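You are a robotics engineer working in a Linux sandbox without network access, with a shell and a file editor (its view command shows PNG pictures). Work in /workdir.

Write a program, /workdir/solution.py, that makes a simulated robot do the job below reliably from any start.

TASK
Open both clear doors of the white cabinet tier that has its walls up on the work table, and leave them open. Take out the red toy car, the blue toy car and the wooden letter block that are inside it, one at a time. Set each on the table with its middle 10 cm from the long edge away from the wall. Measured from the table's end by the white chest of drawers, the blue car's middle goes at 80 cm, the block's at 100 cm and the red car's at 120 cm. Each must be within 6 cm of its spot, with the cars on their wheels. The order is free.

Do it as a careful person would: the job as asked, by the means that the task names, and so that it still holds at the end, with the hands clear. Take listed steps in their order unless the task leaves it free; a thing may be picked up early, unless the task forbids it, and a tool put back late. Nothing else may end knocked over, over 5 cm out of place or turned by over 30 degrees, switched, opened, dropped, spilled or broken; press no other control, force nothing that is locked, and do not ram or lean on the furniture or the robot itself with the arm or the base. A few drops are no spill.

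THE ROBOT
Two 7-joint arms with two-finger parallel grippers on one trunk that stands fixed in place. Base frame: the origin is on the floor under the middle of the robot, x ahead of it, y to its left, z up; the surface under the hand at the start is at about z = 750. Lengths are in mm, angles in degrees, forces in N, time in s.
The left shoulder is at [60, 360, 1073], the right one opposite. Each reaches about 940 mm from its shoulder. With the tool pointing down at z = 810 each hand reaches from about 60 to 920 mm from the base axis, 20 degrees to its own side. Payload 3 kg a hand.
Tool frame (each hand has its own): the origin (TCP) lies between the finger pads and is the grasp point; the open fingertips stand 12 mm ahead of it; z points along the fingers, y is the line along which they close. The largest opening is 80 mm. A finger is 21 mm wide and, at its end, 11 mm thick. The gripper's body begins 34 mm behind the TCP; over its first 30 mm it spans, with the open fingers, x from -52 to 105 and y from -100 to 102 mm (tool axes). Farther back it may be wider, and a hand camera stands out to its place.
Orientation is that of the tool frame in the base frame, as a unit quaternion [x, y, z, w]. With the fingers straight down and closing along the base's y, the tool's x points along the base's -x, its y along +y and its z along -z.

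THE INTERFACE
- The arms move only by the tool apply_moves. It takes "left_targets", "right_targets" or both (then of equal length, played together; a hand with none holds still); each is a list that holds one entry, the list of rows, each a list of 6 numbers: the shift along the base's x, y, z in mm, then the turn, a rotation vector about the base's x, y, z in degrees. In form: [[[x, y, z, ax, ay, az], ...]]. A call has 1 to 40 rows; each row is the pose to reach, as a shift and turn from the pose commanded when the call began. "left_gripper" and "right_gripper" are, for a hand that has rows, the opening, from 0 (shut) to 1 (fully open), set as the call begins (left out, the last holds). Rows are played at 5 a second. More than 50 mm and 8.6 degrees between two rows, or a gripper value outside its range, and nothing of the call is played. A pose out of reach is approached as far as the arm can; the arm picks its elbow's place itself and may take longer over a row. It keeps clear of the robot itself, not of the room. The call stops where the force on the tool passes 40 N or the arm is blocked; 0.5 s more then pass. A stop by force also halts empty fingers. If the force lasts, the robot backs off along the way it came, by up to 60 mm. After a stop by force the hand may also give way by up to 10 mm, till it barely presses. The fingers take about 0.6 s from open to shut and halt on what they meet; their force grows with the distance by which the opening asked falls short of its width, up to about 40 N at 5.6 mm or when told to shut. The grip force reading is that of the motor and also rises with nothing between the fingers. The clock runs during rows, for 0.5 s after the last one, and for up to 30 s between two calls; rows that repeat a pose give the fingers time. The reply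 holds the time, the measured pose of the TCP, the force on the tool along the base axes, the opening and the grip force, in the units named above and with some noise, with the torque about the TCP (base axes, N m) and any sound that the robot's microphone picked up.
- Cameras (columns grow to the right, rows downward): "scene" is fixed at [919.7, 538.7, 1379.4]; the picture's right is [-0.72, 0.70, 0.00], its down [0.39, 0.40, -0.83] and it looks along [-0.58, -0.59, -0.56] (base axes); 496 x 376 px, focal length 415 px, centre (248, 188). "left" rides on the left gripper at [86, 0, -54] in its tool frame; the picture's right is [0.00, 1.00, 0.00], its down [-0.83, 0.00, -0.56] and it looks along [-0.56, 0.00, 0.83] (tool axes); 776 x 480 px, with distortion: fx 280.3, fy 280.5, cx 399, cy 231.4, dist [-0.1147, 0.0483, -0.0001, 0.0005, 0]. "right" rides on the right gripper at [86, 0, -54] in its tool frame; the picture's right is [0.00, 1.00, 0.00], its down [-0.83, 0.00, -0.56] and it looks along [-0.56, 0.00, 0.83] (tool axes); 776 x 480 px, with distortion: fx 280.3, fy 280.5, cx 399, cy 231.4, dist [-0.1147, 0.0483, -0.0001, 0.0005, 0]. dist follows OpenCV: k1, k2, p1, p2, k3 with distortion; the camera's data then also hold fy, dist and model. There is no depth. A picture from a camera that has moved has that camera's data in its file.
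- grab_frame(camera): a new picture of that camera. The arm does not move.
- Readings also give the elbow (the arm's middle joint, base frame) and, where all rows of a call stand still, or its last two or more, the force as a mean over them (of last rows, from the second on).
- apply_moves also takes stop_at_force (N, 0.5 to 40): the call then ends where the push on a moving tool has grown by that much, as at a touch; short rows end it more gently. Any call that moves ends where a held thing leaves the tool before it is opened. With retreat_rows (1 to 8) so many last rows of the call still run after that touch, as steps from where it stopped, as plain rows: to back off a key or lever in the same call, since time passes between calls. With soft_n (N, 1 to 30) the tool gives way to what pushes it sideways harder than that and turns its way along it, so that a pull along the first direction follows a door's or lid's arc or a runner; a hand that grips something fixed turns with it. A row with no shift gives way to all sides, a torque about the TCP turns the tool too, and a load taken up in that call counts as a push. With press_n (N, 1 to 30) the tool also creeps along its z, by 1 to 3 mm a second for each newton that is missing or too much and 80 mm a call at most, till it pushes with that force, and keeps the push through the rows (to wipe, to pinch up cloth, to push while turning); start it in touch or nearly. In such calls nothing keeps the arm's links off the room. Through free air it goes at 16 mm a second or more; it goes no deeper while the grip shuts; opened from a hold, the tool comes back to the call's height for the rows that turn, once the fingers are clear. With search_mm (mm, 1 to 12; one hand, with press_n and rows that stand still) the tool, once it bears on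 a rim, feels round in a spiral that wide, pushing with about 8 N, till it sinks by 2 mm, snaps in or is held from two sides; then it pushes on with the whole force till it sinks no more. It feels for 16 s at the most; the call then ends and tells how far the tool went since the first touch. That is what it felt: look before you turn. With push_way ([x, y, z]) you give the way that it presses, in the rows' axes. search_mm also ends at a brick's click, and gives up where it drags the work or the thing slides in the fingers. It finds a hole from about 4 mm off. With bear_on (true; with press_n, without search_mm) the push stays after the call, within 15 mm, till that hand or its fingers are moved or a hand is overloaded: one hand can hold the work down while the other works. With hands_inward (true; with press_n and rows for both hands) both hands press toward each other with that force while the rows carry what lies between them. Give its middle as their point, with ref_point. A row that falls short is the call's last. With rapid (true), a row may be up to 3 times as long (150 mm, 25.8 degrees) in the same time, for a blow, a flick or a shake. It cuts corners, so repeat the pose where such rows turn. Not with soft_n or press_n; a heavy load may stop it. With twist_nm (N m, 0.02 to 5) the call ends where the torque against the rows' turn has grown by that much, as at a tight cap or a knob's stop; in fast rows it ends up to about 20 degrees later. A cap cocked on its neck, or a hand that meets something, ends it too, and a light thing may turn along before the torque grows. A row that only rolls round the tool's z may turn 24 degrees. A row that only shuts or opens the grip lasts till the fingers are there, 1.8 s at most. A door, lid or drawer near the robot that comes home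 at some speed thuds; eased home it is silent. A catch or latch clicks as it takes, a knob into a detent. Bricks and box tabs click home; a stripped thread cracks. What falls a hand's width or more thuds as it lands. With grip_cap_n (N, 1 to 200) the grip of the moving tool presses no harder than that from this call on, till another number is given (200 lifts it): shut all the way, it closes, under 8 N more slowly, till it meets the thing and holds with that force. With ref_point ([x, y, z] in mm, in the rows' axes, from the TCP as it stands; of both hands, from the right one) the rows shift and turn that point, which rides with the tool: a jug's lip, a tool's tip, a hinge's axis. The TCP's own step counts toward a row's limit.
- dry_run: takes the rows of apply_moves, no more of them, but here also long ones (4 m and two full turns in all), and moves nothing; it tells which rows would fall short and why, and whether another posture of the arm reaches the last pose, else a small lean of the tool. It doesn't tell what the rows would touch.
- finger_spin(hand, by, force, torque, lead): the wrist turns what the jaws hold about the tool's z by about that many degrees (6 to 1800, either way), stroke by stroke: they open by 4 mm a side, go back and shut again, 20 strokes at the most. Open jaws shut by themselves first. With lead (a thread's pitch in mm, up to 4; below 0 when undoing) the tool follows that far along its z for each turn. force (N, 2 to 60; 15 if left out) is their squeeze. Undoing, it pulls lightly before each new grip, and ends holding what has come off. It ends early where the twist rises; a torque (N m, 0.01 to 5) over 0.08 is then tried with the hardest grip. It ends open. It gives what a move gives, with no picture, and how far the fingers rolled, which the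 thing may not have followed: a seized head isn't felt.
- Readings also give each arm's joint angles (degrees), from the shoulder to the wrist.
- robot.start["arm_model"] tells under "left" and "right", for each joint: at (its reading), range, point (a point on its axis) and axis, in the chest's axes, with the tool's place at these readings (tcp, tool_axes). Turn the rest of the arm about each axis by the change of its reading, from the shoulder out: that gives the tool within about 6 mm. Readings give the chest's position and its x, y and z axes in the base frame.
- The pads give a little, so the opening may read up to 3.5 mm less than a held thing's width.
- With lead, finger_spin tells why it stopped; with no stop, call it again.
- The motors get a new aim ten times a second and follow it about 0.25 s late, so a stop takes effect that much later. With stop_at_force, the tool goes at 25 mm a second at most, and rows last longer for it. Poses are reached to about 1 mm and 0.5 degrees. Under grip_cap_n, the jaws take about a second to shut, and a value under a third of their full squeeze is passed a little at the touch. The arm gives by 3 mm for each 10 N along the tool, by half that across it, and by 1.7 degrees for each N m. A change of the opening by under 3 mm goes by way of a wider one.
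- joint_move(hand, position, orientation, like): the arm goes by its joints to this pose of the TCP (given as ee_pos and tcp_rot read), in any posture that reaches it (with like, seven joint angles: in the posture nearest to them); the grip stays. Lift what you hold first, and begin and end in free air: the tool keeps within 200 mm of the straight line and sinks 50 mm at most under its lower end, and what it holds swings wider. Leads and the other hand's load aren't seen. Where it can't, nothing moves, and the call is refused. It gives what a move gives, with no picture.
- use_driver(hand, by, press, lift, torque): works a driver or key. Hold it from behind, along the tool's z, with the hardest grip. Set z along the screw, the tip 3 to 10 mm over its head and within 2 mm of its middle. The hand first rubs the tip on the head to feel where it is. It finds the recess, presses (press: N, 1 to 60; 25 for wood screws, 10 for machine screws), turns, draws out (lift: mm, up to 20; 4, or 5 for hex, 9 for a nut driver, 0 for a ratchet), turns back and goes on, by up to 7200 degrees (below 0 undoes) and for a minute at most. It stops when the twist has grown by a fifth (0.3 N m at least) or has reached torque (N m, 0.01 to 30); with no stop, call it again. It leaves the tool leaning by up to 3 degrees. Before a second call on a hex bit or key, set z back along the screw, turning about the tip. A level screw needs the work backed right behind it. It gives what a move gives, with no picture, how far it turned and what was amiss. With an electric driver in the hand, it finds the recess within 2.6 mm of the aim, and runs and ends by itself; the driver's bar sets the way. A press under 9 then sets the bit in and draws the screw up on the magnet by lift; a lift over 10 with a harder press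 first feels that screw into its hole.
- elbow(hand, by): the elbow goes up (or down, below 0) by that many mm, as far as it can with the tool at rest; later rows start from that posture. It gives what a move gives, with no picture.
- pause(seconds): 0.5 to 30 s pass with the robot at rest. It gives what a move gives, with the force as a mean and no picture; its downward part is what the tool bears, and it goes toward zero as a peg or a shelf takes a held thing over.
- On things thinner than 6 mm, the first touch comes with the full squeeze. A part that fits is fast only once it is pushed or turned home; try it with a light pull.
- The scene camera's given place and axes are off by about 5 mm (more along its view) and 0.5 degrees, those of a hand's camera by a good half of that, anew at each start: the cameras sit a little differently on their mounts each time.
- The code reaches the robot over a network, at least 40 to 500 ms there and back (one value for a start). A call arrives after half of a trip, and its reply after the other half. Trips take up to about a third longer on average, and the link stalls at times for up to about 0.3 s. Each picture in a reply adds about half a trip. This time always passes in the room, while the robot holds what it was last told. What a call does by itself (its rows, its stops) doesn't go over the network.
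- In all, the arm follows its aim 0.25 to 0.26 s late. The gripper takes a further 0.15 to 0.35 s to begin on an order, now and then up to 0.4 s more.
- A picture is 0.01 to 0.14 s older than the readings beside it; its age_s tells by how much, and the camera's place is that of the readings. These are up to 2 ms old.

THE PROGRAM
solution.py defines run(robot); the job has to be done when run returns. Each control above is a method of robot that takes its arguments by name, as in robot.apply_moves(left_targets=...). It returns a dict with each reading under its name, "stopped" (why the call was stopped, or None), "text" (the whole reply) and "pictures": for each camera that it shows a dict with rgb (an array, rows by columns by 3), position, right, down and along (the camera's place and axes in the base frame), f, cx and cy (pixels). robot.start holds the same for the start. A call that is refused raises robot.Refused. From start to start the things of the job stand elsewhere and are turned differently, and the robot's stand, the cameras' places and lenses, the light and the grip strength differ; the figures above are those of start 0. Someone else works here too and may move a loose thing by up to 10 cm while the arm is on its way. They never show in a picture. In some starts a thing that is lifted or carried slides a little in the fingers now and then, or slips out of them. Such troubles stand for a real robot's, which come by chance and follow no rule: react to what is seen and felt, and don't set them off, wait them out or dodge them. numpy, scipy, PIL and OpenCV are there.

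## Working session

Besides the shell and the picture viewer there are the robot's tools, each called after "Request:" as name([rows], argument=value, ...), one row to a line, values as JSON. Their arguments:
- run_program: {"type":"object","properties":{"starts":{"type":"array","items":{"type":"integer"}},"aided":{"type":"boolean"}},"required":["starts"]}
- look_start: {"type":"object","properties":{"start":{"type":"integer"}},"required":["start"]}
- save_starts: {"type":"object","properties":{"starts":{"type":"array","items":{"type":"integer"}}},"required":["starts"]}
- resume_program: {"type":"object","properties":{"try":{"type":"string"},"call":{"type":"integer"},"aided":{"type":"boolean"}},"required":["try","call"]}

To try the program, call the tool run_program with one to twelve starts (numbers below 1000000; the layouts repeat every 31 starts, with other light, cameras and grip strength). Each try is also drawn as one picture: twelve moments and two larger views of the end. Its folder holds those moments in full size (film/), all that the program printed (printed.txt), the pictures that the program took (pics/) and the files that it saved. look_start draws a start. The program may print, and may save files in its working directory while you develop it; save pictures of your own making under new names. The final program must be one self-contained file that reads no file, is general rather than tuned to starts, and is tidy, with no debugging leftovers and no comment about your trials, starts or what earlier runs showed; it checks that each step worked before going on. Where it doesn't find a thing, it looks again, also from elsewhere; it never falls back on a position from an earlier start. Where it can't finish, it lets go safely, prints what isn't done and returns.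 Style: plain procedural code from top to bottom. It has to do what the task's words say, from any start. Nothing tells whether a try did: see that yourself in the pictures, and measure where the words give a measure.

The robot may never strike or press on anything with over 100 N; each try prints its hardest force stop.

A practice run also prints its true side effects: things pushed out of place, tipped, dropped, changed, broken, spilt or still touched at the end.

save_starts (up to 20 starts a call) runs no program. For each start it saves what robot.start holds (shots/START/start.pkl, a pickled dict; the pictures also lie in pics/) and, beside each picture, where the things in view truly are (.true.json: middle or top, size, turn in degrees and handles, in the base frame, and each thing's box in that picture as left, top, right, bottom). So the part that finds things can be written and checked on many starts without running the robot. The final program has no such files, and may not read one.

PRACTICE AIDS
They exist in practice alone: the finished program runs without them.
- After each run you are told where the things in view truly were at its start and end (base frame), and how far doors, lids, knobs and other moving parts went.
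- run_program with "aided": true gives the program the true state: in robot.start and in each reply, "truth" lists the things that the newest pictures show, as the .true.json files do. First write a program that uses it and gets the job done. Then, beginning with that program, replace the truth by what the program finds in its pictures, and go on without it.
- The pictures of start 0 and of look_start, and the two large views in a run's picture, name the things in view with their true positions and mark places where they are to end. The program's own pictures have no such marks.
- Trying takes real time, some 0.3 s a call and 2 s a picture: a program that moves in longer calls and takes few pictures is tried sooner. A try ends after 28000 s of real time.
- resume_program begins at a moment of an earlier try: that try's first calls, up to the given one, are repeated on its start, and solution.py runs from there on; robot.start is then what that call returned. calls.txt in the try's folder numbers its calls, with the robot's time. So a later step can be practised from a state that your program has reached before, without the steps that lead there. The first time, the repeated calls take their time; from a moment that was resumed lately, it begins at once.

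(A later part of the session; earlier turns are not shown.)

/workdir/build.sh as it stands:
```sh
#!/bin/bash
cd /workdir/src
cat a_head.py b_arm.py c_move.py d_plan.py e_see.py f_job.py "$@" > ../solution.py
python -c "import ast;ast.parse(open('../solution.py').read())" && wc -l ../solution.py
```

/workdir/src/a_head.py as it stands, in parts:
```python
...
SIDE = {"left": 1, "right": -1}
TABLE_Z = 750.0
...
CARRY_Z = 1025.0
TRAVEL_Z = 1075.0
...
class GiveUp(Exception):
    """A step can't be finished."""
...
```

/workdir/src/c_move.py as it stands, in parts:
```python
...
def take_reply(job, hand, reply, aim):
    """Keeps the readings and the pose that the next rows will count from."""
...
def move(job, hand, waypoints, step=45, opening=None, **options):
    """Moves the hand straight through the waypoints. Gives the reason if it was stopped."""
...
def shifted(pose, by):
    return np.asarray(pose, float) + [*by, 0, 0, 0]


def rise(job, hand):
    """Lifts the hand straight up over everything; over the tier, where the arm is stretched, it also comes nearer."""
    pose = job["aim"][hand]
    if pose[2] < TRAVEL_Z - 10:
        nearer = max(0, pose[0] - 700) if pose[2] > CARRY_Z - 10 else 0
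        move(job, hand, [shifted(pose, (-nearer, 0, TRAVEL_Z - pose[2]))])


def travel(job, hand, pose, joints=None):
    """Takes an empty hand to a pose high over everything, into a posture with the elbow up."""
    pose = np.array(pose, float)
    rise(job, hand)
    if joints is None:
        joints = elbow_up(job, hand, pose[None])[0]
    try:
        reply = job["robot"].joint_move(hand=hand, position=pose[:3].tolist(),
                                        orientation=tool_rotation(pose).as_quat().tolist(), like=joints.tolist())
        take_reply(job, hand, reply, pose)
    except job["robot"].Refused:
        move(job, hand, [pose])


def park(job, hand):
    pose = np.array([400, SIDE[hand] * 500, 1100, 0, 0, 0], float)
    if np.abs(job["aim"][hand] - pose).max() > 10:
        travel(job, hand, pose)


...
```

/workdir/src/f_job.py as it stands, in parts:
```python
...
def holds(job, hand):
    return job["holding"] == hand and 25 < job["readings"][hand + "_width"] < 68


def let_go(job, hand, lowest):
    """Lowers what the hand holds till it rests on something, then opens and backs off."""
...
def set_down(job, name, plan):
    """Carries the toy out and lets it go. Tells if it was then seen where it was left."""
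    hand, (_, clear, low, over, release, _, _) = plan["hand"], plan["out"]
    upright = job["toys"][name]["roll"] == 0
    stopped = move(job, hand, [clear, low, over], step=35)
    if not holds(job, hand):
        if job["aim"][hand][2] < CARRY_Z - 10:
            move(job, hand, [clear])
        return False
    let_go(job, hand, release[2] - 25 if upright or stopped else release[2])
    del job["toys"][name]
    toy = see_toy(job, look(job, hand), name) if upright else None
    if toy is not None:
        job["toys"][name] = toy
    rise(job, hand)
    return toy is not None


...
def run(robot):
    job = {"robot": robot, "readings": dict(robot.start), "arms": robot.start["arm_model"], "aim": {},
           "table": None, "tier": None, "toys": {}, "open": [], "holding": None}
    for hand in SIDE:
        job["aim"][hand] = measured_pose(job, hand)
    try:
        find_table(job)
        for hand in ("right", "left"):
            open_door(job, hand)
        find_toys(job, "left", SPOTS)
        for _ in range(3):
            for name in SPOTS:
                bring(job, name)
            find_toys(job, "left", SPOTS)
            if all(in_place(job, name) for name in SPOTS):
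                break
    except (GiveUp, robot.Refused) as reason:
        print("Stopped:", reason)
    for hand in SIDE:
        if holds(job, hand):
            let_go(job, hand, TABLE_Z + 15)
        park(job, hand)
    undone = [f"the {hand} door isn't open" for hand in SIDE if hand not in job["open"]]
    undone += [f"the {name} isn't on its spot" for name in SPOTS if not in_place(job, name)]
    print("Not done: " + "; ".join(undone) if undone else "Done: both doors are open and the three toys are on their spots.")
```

```bash
cd /workdir && python - <<'E'
p='src/c_move.py'; s=open(p).read()
a=s.index("def rise"); b=s.index("def travel")
s=s[:a]+'''def rise(job, hand):
    """Lifts the hand straight up over everything; over the tier, where the arm is stretched, it also comes nearer."""
    for _ in range(3):
        pose = job["aim"][hand]
        if pose[2] < TRAVEL_Z - 20:
            nearer = max(0, pose[0] - 700) if pose[2] > CARRY_Z - 10 else 0
            move(job, hand, [shifted(pose, (-nearer, 0, TRAVEL_Z - pose[2]))])
        if job["aim"][hand][2] > CARRY_Z:
            return
        take_reply(job, hand, job["robot"].elbow(hand=hand, by=100), job["aim"][hand])
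    raise GiveUp(f"the {hand} hand can't rise")


'''+s[b:]
open(p,'w').write(s)
p='src/f_job.py'; s=open(p).read()
s=s.replace('''    hand, (_, clear, low, over, release, _, _) = plan["hand"], plan["out"]''','''    hand, (start, clear, low, over, release, _, _) = plan["hand"], plan["out"]''')
s=s.replace('''            move(job, hand, [clear])
''','''            move(job, hand, [clear, start, plan["in"][1]])
''')
s=s.replace('''    for hand in SIDE:
        if holds(job, hand):
            let_go(job, hand, TABLE_Z + 15)
        park(job, hand)
''','''    for hand in SIDE:
        try:
            if holds(job, hand):
                let_go(job, hand, TABLE_Z + 15)
            park(job, hand)
        except (GiveUp, robot.Refused) as reason:
            print("Stopped:", reason)
''')
open(p,'w').write(s)
E
./build.sh dev_log.py
```

```text
906 ../solution.py
```

Request:
run_program(starts=[0,18,5,23], aided=true)

```text
start 0: the program ran to its end; ended at 346 s after 134 calls; force stops 0; side effects: none; picture: runs/012_start0/film.png
truly, at the start (base frame, mm): base tier left door middle [559.0, 109.0, 871.0], turned to 0.0 degrees (shut 0.0, open 150.0); base tier right door middle [559.0, -109.0, 871.0], turned to 0.0 degrees (shut 0.0, open 150.0); toy car middle [740.0, 110.0, 794.0], turned -90.0 degrees; work table front strip top [305.0, 0.0, 750.0], turned -90.0 degrees; toy car middle [740.0, -110.0, 794.0], turned -90.0 degrees; letter block middle [710.0, 0.0, 781.0], turned -90.0 degrees; base tier right snap bead middle [760.0, -233.0, 967.0], slid to 0.0 (shut 0.0, open 4.0); base tier right side panel middle [760.0, -235.0, 872.0], turned to 90.0 degrees (shut 0.0, open 90.0); base tier left snap bead middle [760.0, 233.0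, 967.0], slid to 0.0 (shut 0.0, open 4.0); base tier front snap bead middle [561.0, 0.0, 967.0], slid to 0.0 (shut 0.0, open 4.0); base tier left side panel middle [760.0, 235.0, 872.0], turned to 90.0 degrees (shut 0.0, open 90.0); base tier door frame middle [559.0, 0.0, 846.0], turned to 90.0 degrees (shut 0.0, open 90.0); next tier right door middle [587.0, 461.0, 768.0], turned to -0.0 degrees (shut 0.0, open 150.0); next tier right side panel middle [685.0, 428.0, 779.0], turned to -0.0 degrees (shut 0.0, open 90.0); rubber mallet middle [515.0, -470.0, 779.0], turned -86.0 degrees; next tier door frame middle [562.0, 570.0, 768.0], turned to -0.0 degrees (shut 0.0, open 90.0)
truly, at the end (base frame, mm): base tier left door middle [475.0, 279.0, 871.0], turned to 134.2 degrees (shut 0.0, open 150.0); base tier right door middle [482.0, -293.0, 871.0], turned to 134.9 degrees (shut 0.0, open 150.0); toy car middle [282.0, 208.0, 781.0], turned -45.0 degrees; work table front strip top [305.0, 0.0, 750.0], turned -90.0 degrees; toy car middle [281.0, -194.0, 781.0], turned 0.0 degrees; letter block middle [281.0, 5.0, 768.0], turned -90.0 degrees; rubber mallet middle [515.0, -470.0, 779.0], turned -86.0 degrees; next tier door frame middle [562.0, 570.0, 768.0], turned to -0.0 degrees (shut 0.0, open 90.0); next tier right door middle [587.0, 461.0, 768.0], turned to -0.0 degrees (shut 0.0, open 150.0); sponge middle [510.0, -720.0, 766.0]; next tier left door middle [587.0, 679.0, 768.0], turned to -0.0 degrees (shut 0.0, open 150.0); next tier right side panel middle [685.0, 428.0, 779.0], turned to -0.0 degrees (shut 0.0, open 90.0)
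truly, parts that move: base tier left door turns from 0 (shut) to 150 (open) degrees: 0 at the start, 0 to 134.2 on the way, 134.2 at the end; base tier right door turns from 0 (shut) to 150 (open) degrees: 0 at the start, 0 to 135.8 on the way, 134.9 at the end; base tier right snap bead slides from 0 (shut) to 4 (open) mm: 0 at the start, 0 to 0 on the way, 0 at the end; base tier right side panel turns from 0 (shut) to 90 (open) degrees: 90 at the start, 90 to 90 on the way, 90 at the end; base tier left snap bead slides from 0 (shut) to 4 (open) mm: 0 at the start, 0 to 0 on the way, 0 at the end; base tier front snap bead slides from 0 (shut) to 4 (open) mm: 0 at the start, 0 to 0.1 on the way, 0 at the end; base tier left side panel turns from 0 (shut) to 90 (open) degrees: 90 at the start, 90 to 90 on the way, 90 at the end; base tier door frame turns from 0 (shut) to 90 (open) degrees: 90 at the start, 89.4 to 90 on the way, 90 at the end
Done: both doors are open and the three toys are on their spots.

start 18: the program ran to its end; ended at 270 s after 149 calls; force stops 0; side effects: none; picture: runs/012_start18/film.png
truly, at the start (base frame, mm): base tier left door middle [584.0, 20.0, 871.0], turned to 0.0 degrees (shut 0.0, open 150.0); base tier right door middle [584.0, -198.0, 871.0], turned to 0.0 degrees (shut 0.0, open 150.0); toy car middle [765.0, 21.0, 794.0], turned -90.0 degrees; work table front strip top [305.0, -50.0, 750.0], turned -90.0 degrees; toy car middle [765.0, -199.0, 794.0], turned -90.0 degrees; letter block middle [735.0, -89.0, 781.0], turned -90.0 degrees; base tier left side panel middle [785.0, 146.0, 872.0], turned to 90.0 degrees (shut 0.0, open 90.0); base tier front snap bead middle [586.0, -89.0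, 967.0], slid to 0.0 (shut 0.0, open 4.0); base tier right snap bead middle [785.0, -322.0, 967.0], slid to 0.0 (shut 0.0, open 4.0); next tier right side panel middle [710.0, 339.0, 779.0], turned to -0.0 degrees (shut 0.0, open 90.0); base tier door frame middle [584.0, -89.0, 846.0], turned to 90.0 degrees (shut 0.0, open 90.0); next tier right door middle [612.0, 372.0, 768.0], turned to -0.0 degrees (shut 0.0, open 150.0); base tier right side panel middle [785.0, -324.0, 872.0], turned to 90.0 degrees (shut 0.0, open 90.0); next tier door frame middle [587.0, 481.0, 768.0], turned to -0.0 degrees (shut 0.0, open 90.0); base tier middle [785.0, -89.0, 769.0], turned -90.0 degrees; rubber mallet middle [515.0, -520.0, 779.0], turned -86.0 degrees
truly, at the end (base frame, mm): base tier left door middle [546.0, 27.0, 871.0], turned to 19.4 degrees (shut 0.0, open 150.0); base tier right door middle [507.0, -374.0, 871.0], turned to 134.4 degrees (shut 0.0, open 150.0); toy car middle [762.0, 22.0, 794.0], turned -90.0 degrees; work table front strip top [305.0, -50.0, 750.0], turned -90.0 degrees; toy car middle [762.0, -198.0, 794.0], turned -90.0 degrees; letter block middle [732.0, -88.0, 781.0], turned -90.0 degrees; rubber mallet middle [515.0, -520.0, 779.0], turned -86.0 degrees; next tier door frame middle [587.0, 481.0, 768.0], turned to -0.0 degrees (shut 0.0, open 90.0); next tier left door middle [612.0, 590.0, 768.0], turned to -0.0 degrees (shut 0.0, open 150.0); next tier right door middle [612.0, 372.0, 768.0], turned to -0.0 degrees (shut 0.0, open 150.0); sponge middle [510.0, -770.0, 766.0]
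truly, parts that move: base tier left door turns from 0 (shut) to 150 (open) degrees: 0 at the start, 0 to 19.5 on the way, 19.4 at the end; base tier right door turns from 0 (shut) to 150 (open) degrees: 0 at the start, 0 to 134.5 on the way, 134.4 at the end; base tier left side panel turns from 0 (shut) to 90 (open) degrees: 90 at the start, 90 to 90 on the way, 90 at the end; base tier front snap bead slides from 0 (shut) to 4 (open) mm: 0 at the start, 0 to 0.1 on the way, 0 at the end; base tier right snap bead slides from 0 (shut) to 4 (open) mm: 0 at the start, 0 to 0 on the way, 0 at the end; next tier right side panel turns from 0 (shut) to 90 (open) degrees: -0 at the start, -0 to -0 on the way, -0 at the end; base tier door frame turns from 0 (shut) to 90 (open) degrees: 90 at the start, 89.8 to 90 on the way, 90 at the end; next tier right door turns from 0 (shut) to 150 (open) degrees: -0 at the start, -0 to -0 on the way, -0 at the end
Stopped: the left door didn't open
Not done: the left door isn't open; the red car isn't on its spot; the blue car isn't on its spot; the block isn't on its spot

start 5: the program ran to its end; ended at 671 s after 280 calls; force stops 0; side effects: none; picture: runs/012_start5/film.png
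truly, at the start (base frame, mm): base tier left door middle [584.0, 67.0, 871.0], turned to 0.0 degrees (shut 0.0, open 150.0); base tier right door middle [584.0, -151.0, 871.0], turned to 0.0 degrees (shut 0.0, open 150.0); toy car middle [765.0, 68.0, 794.0], turned -90.0 degrees; work table front strip top [305.0, 0.0, 750.0], turned -90.0 degrees; toy car middle [765.0, -152.0, 794.0], turned -90.0 degrees; letter block middle [735.0, -42.0, 781.0], turned -90.0 degrees; base tier left snap bead middle [785.0, 191.0, 967.0], slid to 0.0 (shut 0.0, open 4.0); base tier front snap bead middle [586.0, -42.0, 967.0], slid to 0.0 (shut 0.0, open 4.0); base tier left side panel middle [785.0, 193.0, 872.0], turned to 90.0 degrees (shut 0.0, open 90.0); base tier right snap bead middle [785.0, -276.0, 967.0], slid to 0.0 (shut 0.0, open 4.0); base tier right side panel middle [785.0, -277.0, 872.0], turned to 90.0 degrees (shut 0.0, open 90.0); base tier door frame middle [584.0, -42.0, 846.0], turned to 90.0 degrees (shut 0.0, open 90.0); rubber mallet middle [515.0, -470.0, 779.0], turned -86.0 degrees; next tier right side panel middle [710.0, 386.0, 779.0], turned to -0.0 degrees (shut 0.0, open 90.0); base tier middle [785.0, -42.0, 769.0], turned -90.0 degrees; next tier right door middle [612.0, 419.0, 768.0], turned to -0.0 degrees (shut 0.0, open 150.0)
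truly, at the end (base frame, mm): base tier left door middle [502.0, 238.0, 871.0], turned to 134.3 degrees (shut 0.0, open 150.0); base tier right door middle [509.0, -334.0, 871.0], turned to 135.1 degrees (shut 0.0, open 150.0); toy car middle [280.0, 211.0, 781.0], turned -90.0 degrees; work table front strip top [305.0, 0.0, 750.0], turned -90.0 degrees; toy car middle [281.0, -182.0, 781.0], turned -89.0 degrees; letter block middle [284.0, 16.0, 768.0], turned 0.0 degrees; rubber mallet middle [515.0, -470.0, 779.0], turned -86.0 degrees; next tier door frame middle [587.0, 528.0, 768.0], turned to -0.0 degrees (shut 0.0, open 90.0); next tier right door middle [612.0, 419.0, 768.0], turned to -0.0 degrees (shut 0.0, open 150.0); sponge middle [510.0, -720.0, 766.0]; next tier left door middle [612.0, 637.0, 768.0], turned to -0.0 degrees (shut 0.0, open 150.0)
truly, parts that move: base tier left door turns from 0 (shut) to 150 (open) degrees: 0 at the start, 0 to 134.3 on the way, 134.3 at the end; base tier right door turns from 0 (shut) to 150 (open) degrees: 0 at the start, 0 to 136.1 on the way, 135.1 at the end; base tier left snap bead slides from 0 (shut) to 4 (open) mm: 0 at the start, 0 to 0 on the way, 0 at the end; base tier front snap bead slides from 0 (shut) to 4 (open) mm: 0 at the start, 0 to 0 on the way, 0 at the end; base tier left side panel turns from 0 (shut) to 90 (open) degrees: 90 at the start, 90 to 90 on the way, 90 at the end; base tier right snap bead slides from 0 (shut) to 4 (open) mm: 0 at the start, 0 to 0 on the way, 0 at the end; base tier right side panel turns from 0 (shut) to 90 (open) degrees: 90 at the start, 90 to 90 on the way, 90 at the end; base tier door frame turns from 0 (shut) to 90 (open) degrees: 90 at the start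, 89.7 to 90 on the way, 90 at the end
Done: both doors are open and the three toys are on their spots.

start 23: the program ran to its end; ended at 249 s after 132 calls; force stops 0; side effects: none; picture: runs/012_start23/film.png
truly, at the start (base frame, mm): base tier left door middle [634.0, 125.0, 871.0], turned to 0.0 degrees (shut 0.0, open 150.0); base tier right door middle [634.0, -93.0, 871.0], turned to 0.0 degrees (shut 0.0, open 150.0); toy car middle [815.0, 126.0, 794.0], turned -90.0 degrees; work table front strip top [355.0, 0.0, 750.0], turned -90.0 degrees; toy car middle [815.0, -94.0, 794.0], turned -90.0 degrees; letter block middle [785.0, 16.0, 781.0], turned -90.0 degrees; base tier front snap bead middle [636.0, 16.0, 967.0], slid to 0.0 (shut 0.0, open 4.0); base tier door frame middle [634.0, 16.0, 846.0], turned to 90.0 degrees (shut 0.0, open 90.0); base tier right side panel middle [835.0, -219.0, 872.0], turned to 90.0 degrees (shut 0.0, open 90.0); rubber mallet middle [565.0, -470.0, 779.0], turned -86.0 degrees; base tier left side panel middle [835.0, 251.0, 872.0], turned to 90.0 degrees (shut 0.0, open 90.0); next tier right door middle [662.0, 477.0, 768.0], turned to -0.0 degrees (shut 0.0, open 150.0); next tier right side panel middle [760.0, 444.0, 779.0], turned to -0.0 degrees (shut 0.0, open 90.0)
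truly, at the end (base frame, mm): base tier left door middle [632.0, 125.0, 871.0], turned to 0.0 degrees (shut 0.0, open 150.0); base tier right door middle [596.0, -99.0, 871.0], turned to 19.5 degrees (shut 0.0, open 150.0); toy car middle [813.0, 125.0, 794.0], turned -90.0 degrees; work table front strip top [355.0, 0.0, 750.0], turned -90.0 degrees; toy car middle [812.0, -95.0, 794.0], turned -90.0 degrees; letter block middle [783.0, 15.0, 781.0], turned -90.0 degrees; rubber mallet middle [565.0, -470.0, 779.0], turned -86.0 degrees; next tier door frame middle [637.0, 586.0, 768.0], turned to -0.0 degrees (shut 0.0, open 90.0); next tier right door middle [662.0, 477.0, 768.0], turned to -0.0 degrees (shut 0.0, open 150.0); sponge middle [560.0, -720.0, 766.0]
truly, parts that move: base tier left door turns from 0 (shut) to 150 (open) degrees: 0 at the start, 0 to 0 on the way, 0 at the end; base tier right door turns from 0 (shut) to 150 (open) degrees: 0 at the start, 0 to 19.7 on the way, 19.5 at the end; base tier front snap bead slides from 0 (shut) to 4 (open) mm: 0 at the start, 0 to 0 on the way, 0 at the end; base tier door frame turns from 0 (shut) to 90 (open) degrees: 90 at the start, 89.9 to 90 on the way, 90 at the end; base tier right side panel turns from 0 (shut) to 90 (open) degrees: 90 at the start, 90 to 90 on the way, 90 at the end; base tier left side panel turns from 0 (shut) to 90 (open) degrees: 90 at the start, 90 to 90 on the way, 90 at the end; next tier right door turns from 0 (shut) to 150 (open) degrees: -0 at the start, -0 to -0 on the way, -0 at the end; next tier right side panel turns from 0 (shut) to 90 (open) degrees: -0 at the start, -0 to -0 on the way, -0 at the end
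Stopped: the right door didn't open
Not done: the left door isn't open; the right door isn't open; the red car isn't on its spot; the blue car isn't on its spot; the block isn't on its spot
```

```bash
cd /workdir && sed -n '1,60p' runs/012_start23/dev.txt | cut -c1-170; echo; sed -n '33,75p' runs/012_start18/dev.txt | cut -c1-170
```

```text
1   1.3 a l [ 502  232 1075] F [0 1 0] w 80.2 J [  8 -15   8 135   2  60  14]
2   3.2 j l [ 400  500 1100] F [0 0 0] w 80.2 J [-23 -34   0 147   0  67 -22]
3   4.3 a r [ 547 -280 1074] F [0 0 0] w 79.9 J [  5  -9   4 129   1  61   9]
4   6.3 j r [ 379 -620 1100] F [ 0  1 -1] w 79.9 J [-36 -29  -1 145  -8  57  48]
5 PIC 0 [('toy', 815, 126, 794, -90.0, 0), ('toy', 815, -94, 794, -90.0, 0), ('let', 785, 16, 781, -90.0, 0)] [] [0.0, 0.0]
    > see_table [  228.7 -1000.9    -0. ] 0.2s
6  10.2 j r [ 430    0 1090] F [-1  0  0] w 79.9 J [ 44  -6   0 123   0  63  44]
7 PIC 1 [('toy', 815, 126, 794, -90.0, 0), ('toy', 815, -94, 794, -90.0, 0), ('let', 785, 16, 781, -90.0, 0)] [[634.0, 16.0]] [0.0, 0.0]
    > see_tier [637.5  12.5   0. ] 0.8s
8  12.8 j r [ 568   12 1075] F [-1  0  0] w 79.9 J [39 14 -3 99  1 67 36]
9 PIC 2 [('toy', 815, 126, 794, -90.0, 0), ('toy', 815, -94, 794, -90.0, 0), ('let', 785, 16, 781, -90.0, 0)] [[634.0, 16.0]] [0.0, 0.0]
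    > see_tier [638.8  15.   -0.3] 0.3s
10  16.6 j r [ 643 -125 1085] F [-1  0  0] w 79.9 J [ 21  13   1  99   0  68 -68]
11  19.1 a r [ 642 -125 1038] F [0 1 0] w 79.9 J [ 14  63   9  26  10 134 -64]
12  22.7 a r [ 644 -125  962] F [ 0  0 -1] w 79.9 J [ 13  57   8  47   9 119 -68]
13  27.1 a r [ 596 -125  965] F [1 0 0] w 79.9 J [ 13  42   8  73  10 108 -69] stopped in row 19 (right hand): the force on the tool changed by as much as was asked; the 
14  28.4 a r [ 643 -125  964] F [0 1 0] w 79.9 J [ 13  56   8  48   9 118 -68]
15  29.6 a r [ 642 -125 1036] F [ 0  0 -1] w 79.9 J [ 14  62  10  27   9 133 -64] right hand out of reach, approached as far as the arm can: row 2 (row 2: the arm is stre
16  30.5 a r [ 641 -125 1039] F [0 1 0] w 79.9 J [ 14  63  11  26   8 134 -64] right hand out of reach, approached as far as the arm can: row 1 (row 1: the arm is stretch
17  35.2 j r [ 590  -56 1075] F [0 0 0] w 79.9 J [ 32  11  -2 104   0  65 101]
18  36.3 a r [588 -57 996] F [0 0 1] w 43.9 J [ 32  15  -2 110   0  55 101]
19  38.8 a r [590 -56 962] F [0 0 2] w 43.9 J [ 32  18  -2 112   1  50 100] stopped in row 2 (right hand): the force on the tool changed by as much as was asked; the comm
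20  39.6 a r [589 -56 962] F [ 1 -1  2] w 44.1 J [ 32  17  -2 112   1  50 101]
21  40.9 a r [ 591  -56 1074] F [ 0  0 -1] w 44.0 J [ 32  11  -2 104   0  65 101]
22  42.1 a r [ 591  -56 1074] F [0 1 1] w 80.1 J [ 32  11  -2 104   0  65 101]
23  44.5 j r [ 569   15 1075] F [0 0 1] w 80.1 J [34 14  3 99 -1 67 37]
24 PIC 3 [('toy', 813, 125, 794, -90.0, 0), ('toy', 813, -95, 794, -90.0, 0), ('let', 783, 15, 781, -90.0, 0)] [[632.0, 16.0]] [0.0, 19.1]
    > see_tier [636.9  14.4  -0.3] 0.2s
25  48.3 j r [ 641 -125 1085] F [0 0 0] w 80.1 J [ 20  13   2  99   0  68 -68]
26  50.7 a r [ 641 -126 1038] F [0 0 0] w 80.1 J [ 16  60   3  31  14 132 -66]
27  54.2 a r [ 641 -126  964] F [ 0 -1  1] w 80.1 J [ 16  56   2  48  13 119 -70]
28  58.5 a r [ 593 -126  965] F [1 0 1] w 80.1 J [ 17  41   2  73  13 108 -71] stopped in row 18 (right hand): the force on the tool changed by as much as was asked; the 
29  59.8 a r [ 641 -126  964] F [0 0 0] w 80.1 J [ 16  55   3  50  12 118 -70]
30  61.3 a r [ 640 -127 1045] F [-1  0 -1] w 80.1 J [ 15  63   5  24  12 135 -65]
31  62.1 a r [ 640 -127 1045] F [ 0  0 -1] w 80.1 J [ 15  63   5  24  12 135 -65] right hand out of reach, approached as far as the arm can: row 1 (row 1: the arm is stre
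32  66.9 j r [ 587  -56 1075] F [ 1 -1  0] w 80.1 J [ 33  10  -3 105   1  65 101]
33  67.9 a r [588 -57 995] F [-1  0  1] w 44.1 J [ 32  15  -3 111   1  54 100]
34  70.4 a r [589 -57 961] F [1 0 2] w 44.1 J [ 29  17   0 113   0  50 101] stopped in row 2 (right hand): the force on the tool changed by as much as was asked; the comm
35  71.2 a r [588 -57 962] F [1 1 2] w 44.1 J [ 29  17   0 112   0  50 101]
36  72.5 a r [ 588  -55 1075] F [ 0  0 -1] w 43.8 J [ 29  10   1 104   0  65 101]
37  73.7 a r [ 588  -55 1075] F [1 0 0] w 79.9 J [ 29  10   1 104   0  65 101]
38  74.9 j r [ 555  -72 1075] F [ 0  0 -1] w 79.9 J [ 29   4   2 113   0  63  87]
39  76.5 a r [553 -73 996] F [0 0 0] w 44.1 J [ 28   8   2 119   0  52  88]
40  78.9 a r [553 -72 964] F [0 1 0] w 44.1 J [ 28  11   2 121  -1  48  88] stopped in row 2 (right hand): the force on the tool changed by as much as was asked; the comm
41  79.8 a r [553 -72 964] F [0 0 2] w 44.1 J [ 28  11   2 121   0  48  88]
42  81.0 a r [ 554  -72 1073] F [0 0 0] w 44.1 J [ 28   4   2 113   0  63  88]
43  82.3 a r [ 554  -72 1072] F [0 0 0] w 80.1 J [ 28   4   2 113   0  63  88]
44  83.5 j r [ 527  -96 1075] F [ 0  0 -1] w 80.1 J [ 27  -2   2 121   0  61  73]
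45  85.0 a r [527 -95 995] F [0 0 1] w 43.9 J [ 27   3   2 126   0  50  73]
46  87.7 a r [527 -96 946] F [1 0 0] w 43.9 J [ 27   8   2 129   0  44  73]
47  91.5 a r [528 -96 946] F [ 0 -1  0] w 0.0 J [ 27   8   2 129   0  44  73]
48  92.8 a r [528 -96 946] F [0 0 1] w 16.1 J [ 27   8   2 129   0  44  73]
49  94.1 a r [528 -96 946] F [0 1 0] w 43.8 J [ 27   8   2 129   0  44  73]
50  95.5 a r [ 527  -95 1076] F [0 0 1] w 43.8 J [ 27  -2   3 120   0  62  73]
51  97.1 a r [ 527  -95 1076] F [0 0 1] w 80.1 J [ 27  -2   3 120   0  62  73]
52  98.8 j r [ 568   15 1075] F [0 0 0] w 80.1 J [35 14  2 99 -1 66 37]
53 PIC 4 [('toy', 813, 125, 794, -90.0, 0), ('toy', 813, -95, 794, -90.0, 0), ('let', 783, 15, 781, -90.0, 0)] [[632.0, 16.0]] [0.0, 19.3]
    > see_tier [636.9  13.6  -0.2] 0.4s
54 102.8 j r [ 642 -126 1086] F [0 0 1] w 80.1 J [ 21  13   1  99   0  68 -68]
55 105.0 a r [ 640 -126 1037] F [0 0 1] w 80.1 J [ 15  59   5  32  12 131 -66]

    > see_tier [589.9 -88.7   0.4] 0.3s
30  62.2 j l [ 594   51 1085] F [-1 -1  0] w 80.1 J [ 26  11   4 102  -1  67 -59]
31  64.2 a l [ 594   51 1036] F [0 0 0] w 80.1 J [ 21  47   4  54  17 120 -62]
32  67.7 a l [594  52 965] F [ 1 -1  0] w 80.1 J [ 21  48   4  62  16 111 -64]
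33  71.9 a l [546  51 964] F [0 0 0] w 80.1 J [ 22  38   5  80  16 103 -65] stopped in row 18 (left hand): the force on the tool changed by as much as was asked; the comm
34  73.1 a l [594  52 964] F [1 0 0] w 80.1 J [ 21  48   5  62  15 111 -64]
35  74.2 a l [ 594   51 1047] F [1 0 0] w 80.1 J [ 20  47   6  52  16 121 -60]
36  74.9 a l [ 594   50 1074] F [-1  0  0] w 80.1 J [ 20  48   7  46  16 126 -59]
37  79.7 j l [ 540  -18 1075] F [0 1 0] w 80.1 J [ 39  11  -1 104   0  65 110]
38  81.2 a l [539 -18 995] F [0 0 1] w 43.9 J [ 39  15   0 110   0  55 110]
39  83.5 a l [540 -18 961] F [0 0 2] w 43.9 J [ 38  18   0 112   0  50 110] stopped in row 2 (left hand): the force on the tool changed by as much as was asked; the comma
40  84.2 a l [539 -18 962] F [0 1 1] w 43.9 J [ 38  17   0 112   0  50 110]
41  85.4 a l [ 538  -19 1075] F [0 0 0] w 43.9 J [ 38  11   0 104   0  65 110]
42  86.6 a l [ 538  -19 1075] F [0 0 1] w 80.1 J [ 38  11   0 104   0  65 110]
43  88.9 j l [ 520  -89 1075] F [-1  0  0] w 80.1 J [43 16  1 96  0 68 45]
44 PIC 4 [('toy', 764, 21, 794, -90.0, 0), ('toy', 764, -199, 794, -90.0, 0), ('let', 734, -88, 781, -90.0, 0)] [[583.0, -88.0]] [18.1, 134.4]
    > see_tier [588.7 -87.4   0.2] 0.3s
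45  92.7 j l [ 593   53 1085] F [0 0 0] w 80.1 J [ 26  11   5 102  -1  67 -59]
46  94.6 a l [ 593   52 1037] F [0 0 0] w 80.1 J [ 21  46   4  55  16 120 -62]
47  98.1 a l [592  53 964] F [0 0 0] w 80.1 J [ 21  48   4  63  15 110 -65]
48 102.3 a l [546  52 964] F [1 1 0] w 80.1 J [ 22  38   5  80  16 103 -65] stopped in row 18 (left hand): the force on the tool changed by as much as was asked; the comm
49 103.5 a l [594  53 963] F [0 0 0] w 80.1 J [ 20  48   5  62  15 111 -64]
50 104.5 a l [ 596   54 1047] F [-1  0  0] w 80.1 J [ 20  47   6  52  16 121 -61]
51 105.2 a l [ 596   53 1074] F [0 0 0] w 80.1 J [ 19  48   7  46  16 126 -59]
52 110.0 j l [ 540  -16 1075] F [0 0 0] w 80.1 J [ 41  10  -3 105   1  65 109]
53 111.5 a l [538 -16 995] F [0 0 0] w 44.2 J [ 41  15  -3 111   1  54 109]
54 113.9 a l [540 -16 961] F [0 0 2] w 43.8 J [ 38  17   1 112   0  50 110] stopped in row 2 (left hand): the force on the tool changed by as much as was asked; the comma
55 114.7 a l [540 -17 961] F [1 1 1] w 43.9 J [ 38  17   1 112   0  50 110]
56 115.9 a l [ 538  -17 1075] F [0 0 0] w 43.9 J [ 37  10   1 105   0  65 110]
57 117.5 a l [ 538  -17 1074] F [0 1 1] w 79.8 J [ 37  10   1 105   0  65 110]
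58 118.6 j l [ 507    0 1075] F [ 1  1 -1] w 79.8 J [ 37   4   2 113   0  63  96]
59 119.7 a l [507   1 995] F [ 1  0 -1] w 43.9 J [ 37   9   2 119   0  52  96]
60 122.1 a l [506   0 964] F [0 0 0] w 43.9 J [ 36  12   2 120  -1  48  96] stopped in row 2 (left hand): the force on the tool changed by as much as was asked; the comma
61 122.8 a l [506   0 964] F [1 0 2] w 43.9 J [ 36  12   2 120  -1  48  96]
62 124.0 a l [ 507    2 1074] F [1 0 0] w 43.9 J [ 36   4   3 113   0  63  96]
63 125.2 a l [ 507    1 1074] F [0 0 0] w 80.0 J [ 36   4   3 113   0  63  96]
64 126.3 j l [ 479   23 1075] F [0 0 0] w 80.0 J [ 36  -2   3 120   0  62  82]
65 127.8 a l [479  22 997] F [ 0  0 -1] w 43.9 J [ 35   3   4 126   0  50  82]
66 130.4 a l [480  23 946] F [0 1 0] w 43.9 J [ 35   8   4 128  -1  43  82]
67 133.8 a l [480  23 946] F [-1 -1  0] w 0.1 J [ 35   8   4 128  -1  43  82]
68 134.9 a l [480  23 946] F [0 0 0] w 15.7 J [ 35   8   4 128  -1  43  82]
69 136.1 a l [480  23 946] F [-1  1  0] w 44.1 J [ 35   8   4 128  -1  43  82]
70 137.3 a l [ 480   24 1076] F [ 1  0 -1] w 44.1 J [ 34  -2   4 120   0  62  82]
```

```bash
cd /workdir; ls; wc -l src/*; cat build.sh; cat src/a_head.py src/b_arm.py
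```

```text
body.py
build.sh
cam.py
col.py
cover.py
cover2.py
cover3.py
crops.py
dev.py
diag.py
diag2.py
diag3.py
fa.py
fa2.py
kin.py
lib0.py
logs.py
mont.py
ov.py
pics
prof.py
runs
shots
solution.py
src
src_bak_008
start0
t1.py
t2.out
t2.py
t3.err
t3.py
t4.py
t5.py
t6.py
t7.py
tab.py
view
wb.py
   92 src/a_head.py
   94 src/b_arm.py
   85 src/c_move.py
  141 src/d_plan.py
   46 src/dev_collect.py
   43 src/dev_log.py
   39 src/dev_probe.py
  213 src/e_see.py
  238 src/f_job.py
  991 total
#!/bin/bash
cd /workdir/src
cat a_head.py b_arm.py c_move.py d_plan.py e_see.py f_job.py "$@" > ../solution.py
python -c "import ast;ast.parse(open('../solution.py').read())" && wc -l ../solution.py
"""Opens both doors of the raised cabinet tier and sets its three toys on the table.

Lengths are in mm and angles in degrees. A hand's pose is [x, y, z, yaw, roll, pitch]:
yaw 0 closes the fingers along y, roll lifts one finger, pitch leans about the closing line.
A place on the table is [x, y, yaw]. The tier's own axes start in the middle of its doors
and point inward and to the left; the table's start at the front corner by the chest of drawers.
"""
import itertools

import cv2
import numpy as np
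from scipy.ndimage import map_coordinates
from scipy.optimize import minimize
from scipy.spatial.transform import Rotation

SIDE = {"left": 1, "right": -1}
TABLE_Z = 750.0
SPOTS = {"red car": (100, 1200), "blue car": (100, 800), "block": (100, 1000)}

# The car's side view as (forward, up), and the rolls about its length at which it can rest.
CAR_BODY = [(-62, 10), (-62, 33), (-49, 37), (31, 38), (54, 33), (61, 26), (62.5, 10)]
CAR_CABIN = [(-49, 37), (-33, 60), (-28, 62), (12, 62), (17, 60), (31, 38)]
CAR_ROLLS = (0, 111, -111, 180)
FAIR_MATCH, GOOD_MATCH = 0.5, 0.65

TIER_FLOOR_Z = 763.0
HINGE_Y = 213.0
DOOR_AJAR, DOOR_OPEN = 19.0, 135.0
CARRY_Z = 1025.0
TRAVEL_Z = 1075.0
# Walls, rims, sill and top bar as (low, high) corners in the tier's axes.
TIER_BOXES = [((-4, -239, 952), (4, 239, 962)), ((-4, -112, 962), (4, -88, 971)), ((-4, 88, 962), (4, 112, 971)),
              ((-9, -243, 750), (5, 243, 790)), ((396, -243, 750), (411, 243, 971)),
              ((-4, 231, 750), (411, 240, 968)), ((-4, -240, 750), (411, -231, 968)),
              ((-9, 222, 750), (411, 243, 788)), ((-9, -243, 750), (411, -222, 788)),
              ((-4, 210, 750), (4, 240, 962)), ((-4, -240, 750), (4, -210, 962))]

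# The hand and wrist as balls (x, y, z, radius) in tool axes.
HAND_BALLS = ([(x, y, z, 18) for x in (-13, 13) for y in (-85, -43, 0, 43, 85) for z in (-52, -82)]
              + [(86, 0, -56, 22), (55, 0, -82, 12), (-35, 0, -54, 21), (0, 62, -128, 32), (0, -62, -128, 32),
                 (0, 0, -125, 46), (0, 0, -165, 46), (0, 0, -205, 47), (0, 0, -245, 47)])
# The forearm as balls (outward along the wrist's axis, toward the elbow, across both, radius).
FOREARM_BALLS = ([(out, 33 * np.cos(turn), 33 * np.sin(turn), 24) for out in (-108, 24) for turn in np.arange(8) * np.pi / 4]
                 + [(-10, 0, 0, 58), (-42, 0, 0, 56), (-74, 0, 0, 54), (-84, 50, 0, 48), (-76, 95, 0, 46),
                    (-58, 140, 0, 48), (-30, 185, 0, 54), (0, 230, 0, 58), (0, 300, 0, 58)])


class GiveUp(Exception):
    """A step can't be finished."""


# ---------------------------------------------------------------- geometry

def about_z(degrees):
    return Rotation.from_euler("z", degrees, degrees=True).as_matrix()


def to_base(place, points):
    """Points given in the axes of a place, in the base frame."""
    return np.asarray(points, float) @ about_z(place[2]).T + [place[0], place[1], 0]


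def to_local(place, points):
    return (np.asarray(points, float) - [place[0], place[1], 0]) @ about_z(place[2])


def distance(one, other):
    """The distance across the table."""
    return np.hypot(one[0] - other[0], one[1] - other[1])


def wrap(angle, period=360.0):
    return (angle + period / 2) % period - period / 2


def tool_rotation(pose):
    return Rotation.from_euler("ZXY", np.asarray(pose, float)[..., 3:] + [0, 0, 180], degrees=True)


def between(start, waypoints, step, turn):
    """Poses along straight legs through the waypoints, at most step mm and turn degrees apart."""
    poses = []
    for end in waypoints:
        change = np.asarray(end, float) - start
        count = max(np.linalg.norm(change[..., :3], axis=-1).max() / step,
                    np.abs(change[..., 3:]).sum(axis=-1).max() / turn, 1)
        count = int(np.ceil(count - 1e-6))
        poses += [start + change * i / count for i in range(1, count + 1)]
        start = poses[-1]
    return poses


# ---------------------------------------------------------------- arm model

def arm_state(job, hand, joints):
    """For rows of joint angles: the TCP, the tool's axes, and each joint's point and axis."""
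    model = job["arms"][hand]
    turn = np.tile(np.array(job["readings"]["chest axes"], float).T, (len(joints), 1, 1))
    shift = np.tile(np.array(job["readings"]["chest position"], float), (len(joints), 1))
    points, axes = [], []
    for i in range(7):
        point, axis = np.array(model["point"][i]), np.array(model["axis"][i])
        points.append(turn @ point + shift)
        axes.append(turn @ axis)
        turn = turn @ Rotation.from_rotvec(np.outer(joints[:, i] - model["at"][i], axis), degrees=True).as_matrix()
        shift = points[-1] - turn @ point
    return turn @ model["tcp"] + shift, turn @ np.array(model["tool_axes"]).T, np.stack(points, 1), np.stack(axes, 1)


def solve_joints(job, hand, joints, poses, rounds):
    """Joint angles that reach the poses with the least change, and the mm by which they fall short."""
    wanted = tool_rotation(poses).as_matrix()
    for _ in range(rounds):
        tcp, tool, points, axes = arm_state(job, hand, joints)
        error = np.hstack([(poses[:, :3] - tcp) / 1000, Rotation.from_matrix(wanted @ tool.transpose(0, 2, 1)).as_rotvec()])
        jacobian = np.concatenate([np.cross(axes, (tcp[:, None] - points) / 1000), axes], axis=2)
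        normal = jacobian.transpose(0, 2, 1) @ jacobian + 1e-4 * np.eye(6)
        change = np.degrees(jacobian @ np.linalg.solve(normal, error[..., None]))[..., 0]
        joints = joints + change / np.maximum(1, np.abs(change).max(axis=1, keepdims=True) / 20)
    return joints, np.linalg.norm(error * [1000, 1000, 1000, 200, 200, 200], axis=1)


def elbow_up(job, hand, poses, swing=0.0):
    """Postures for the poses with the elbow up, swung outward by about swing degrees."""
    side = SIDE[hand]
    shoulder = np.array(job["arms"][hand]["point"][0])
    inward = -side * np.degrees(np.arctan2(poses[:, 1] - shoulder[1], poses[:, 0] - shoulder[0]))
    joints = np.tile([0.0, 15.0, 0.0, 105.0, 0.0, 60.0, 0.0], (len(poses), 1))
    joints[:, 0], joints[:, 2], joints[:, 6] = inward - swing, swing, inward + side * poses[:, 3]
    return solve_joints(job, hand, joints, poses, 14)[0]


def obstacles(job, but=None):
    """The tier, its open doors and the toys, each as its place and its boxes."""
    tier = job["tier"]
    things = [(tier, TIER_BOXES)]
    for side in (1, -1):
        hinge = to_base(tier, (0, side * HINGE_Y, 0))
        things.append(((hinge[0], hinge[1], tier[2] - side * (90 + DOOR_OPEN)), [((0, -6, 790), (212, 6, 952))]))
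    for name, toy in job["toys"].items():
        if name != but:
            length, width, height = (18, 18, 36) if name == "block" else (62, 31, 62)
            things.append((toy["place"], [((-length, -width, toy["floor"]), (length, width, toy["floor"] + height))]))
    return things


def finger_balls(opening):
    return [(x, side * (opening / 2 + out), z, radius) for side in (1, -1) for x in (-4, 4)
            for out, z, radius in ((6, 6, 7), (8, -9, 9), (13, -25, 13))]


def clearance(job, hand, joints, tool_balls, things):
    """For rows of joint angles: the least gap from the hand and forearm to the things."""
    tcp, tool, points, axes = arm_state(job, hand, joints)
    tool_balls, arm_balls = np.array(tool_balls, float), np.array(FOREARM_BALLS, float)
    back = axes[:, 4] * np.sign(np.sum(axes[:, 4] * (points[:, 3] - points[:, 5]), axis=1, keepdims=True))
    forearm = np.stack([SIDE[hand] * axes[:, 5], back, np.cross(axes[:, 5], back)], axis=1)
    centres = np.concatenate([tcp[:, None] + tool_balls[:, :3] @ tool.transpose(0, 2, 1),
                              points[:, 5, None] + arm_balls[:, :3] @ forearm], axis=1)
    nearest = np.full(centres.shape[:2], np.inf, np.float32)
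    for place, boxes in things:
        local = np.ascontiguousarray(np.moveaxis(to_local(place, centres), 2, 0), np.float32)
        for low, high in np.array(boxes, np.float32)[..., None, None]:
            nearest = np.minimum(nearest, np.sum((local - np.minimum(np.maximum(local, low), high)) ** 2, axis=0))
    return np.min(np.sqrt(nearest) - np.r_[tool_balls[:, 3], arm_balls[:, 3]], axis=1)


def try_paths(job, hand, joints, paths, tool_balls, things):
    """Plays paths (rows of waypoints) on the model. Gives each one's least gap to the things and the least
    angle left to a joint's limit, a stretched elbow or a straight wrist, which is negative if out of reach."""
    limits = np.array(job["arms"][hand]["range"], float)
    limits[3, 0], limits[5, 0] = 34, 12
    gap, spare = np.full(len(paths), np.inf), np.full(len(paths), np.inf)
    legs, live = paths.transpose(1, 0, 2), np.arange(len(paths))
    for poses in [legs[0]] + between(legs[0], legs[1:], 30, 25):
        joints, short = solve_joints(job, hand, joints, poses[live], 3)
        left = np.minimum(joints - limits[:, 0], limits[:, 1] - joints).min(axis=1)
        spare[live] = np.minimum(spare[live], np.where(short > 2, -1, left))
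        gap[live] = np.minimum(gap[live], clearance(job, hand, joints, tool_balls, things))
        going = (gap[live] > 0) & (spare[live] > 0)
        live, joints = live[going], joints[going]
        if len(live) == 0:
            break
    return gap, spare
```

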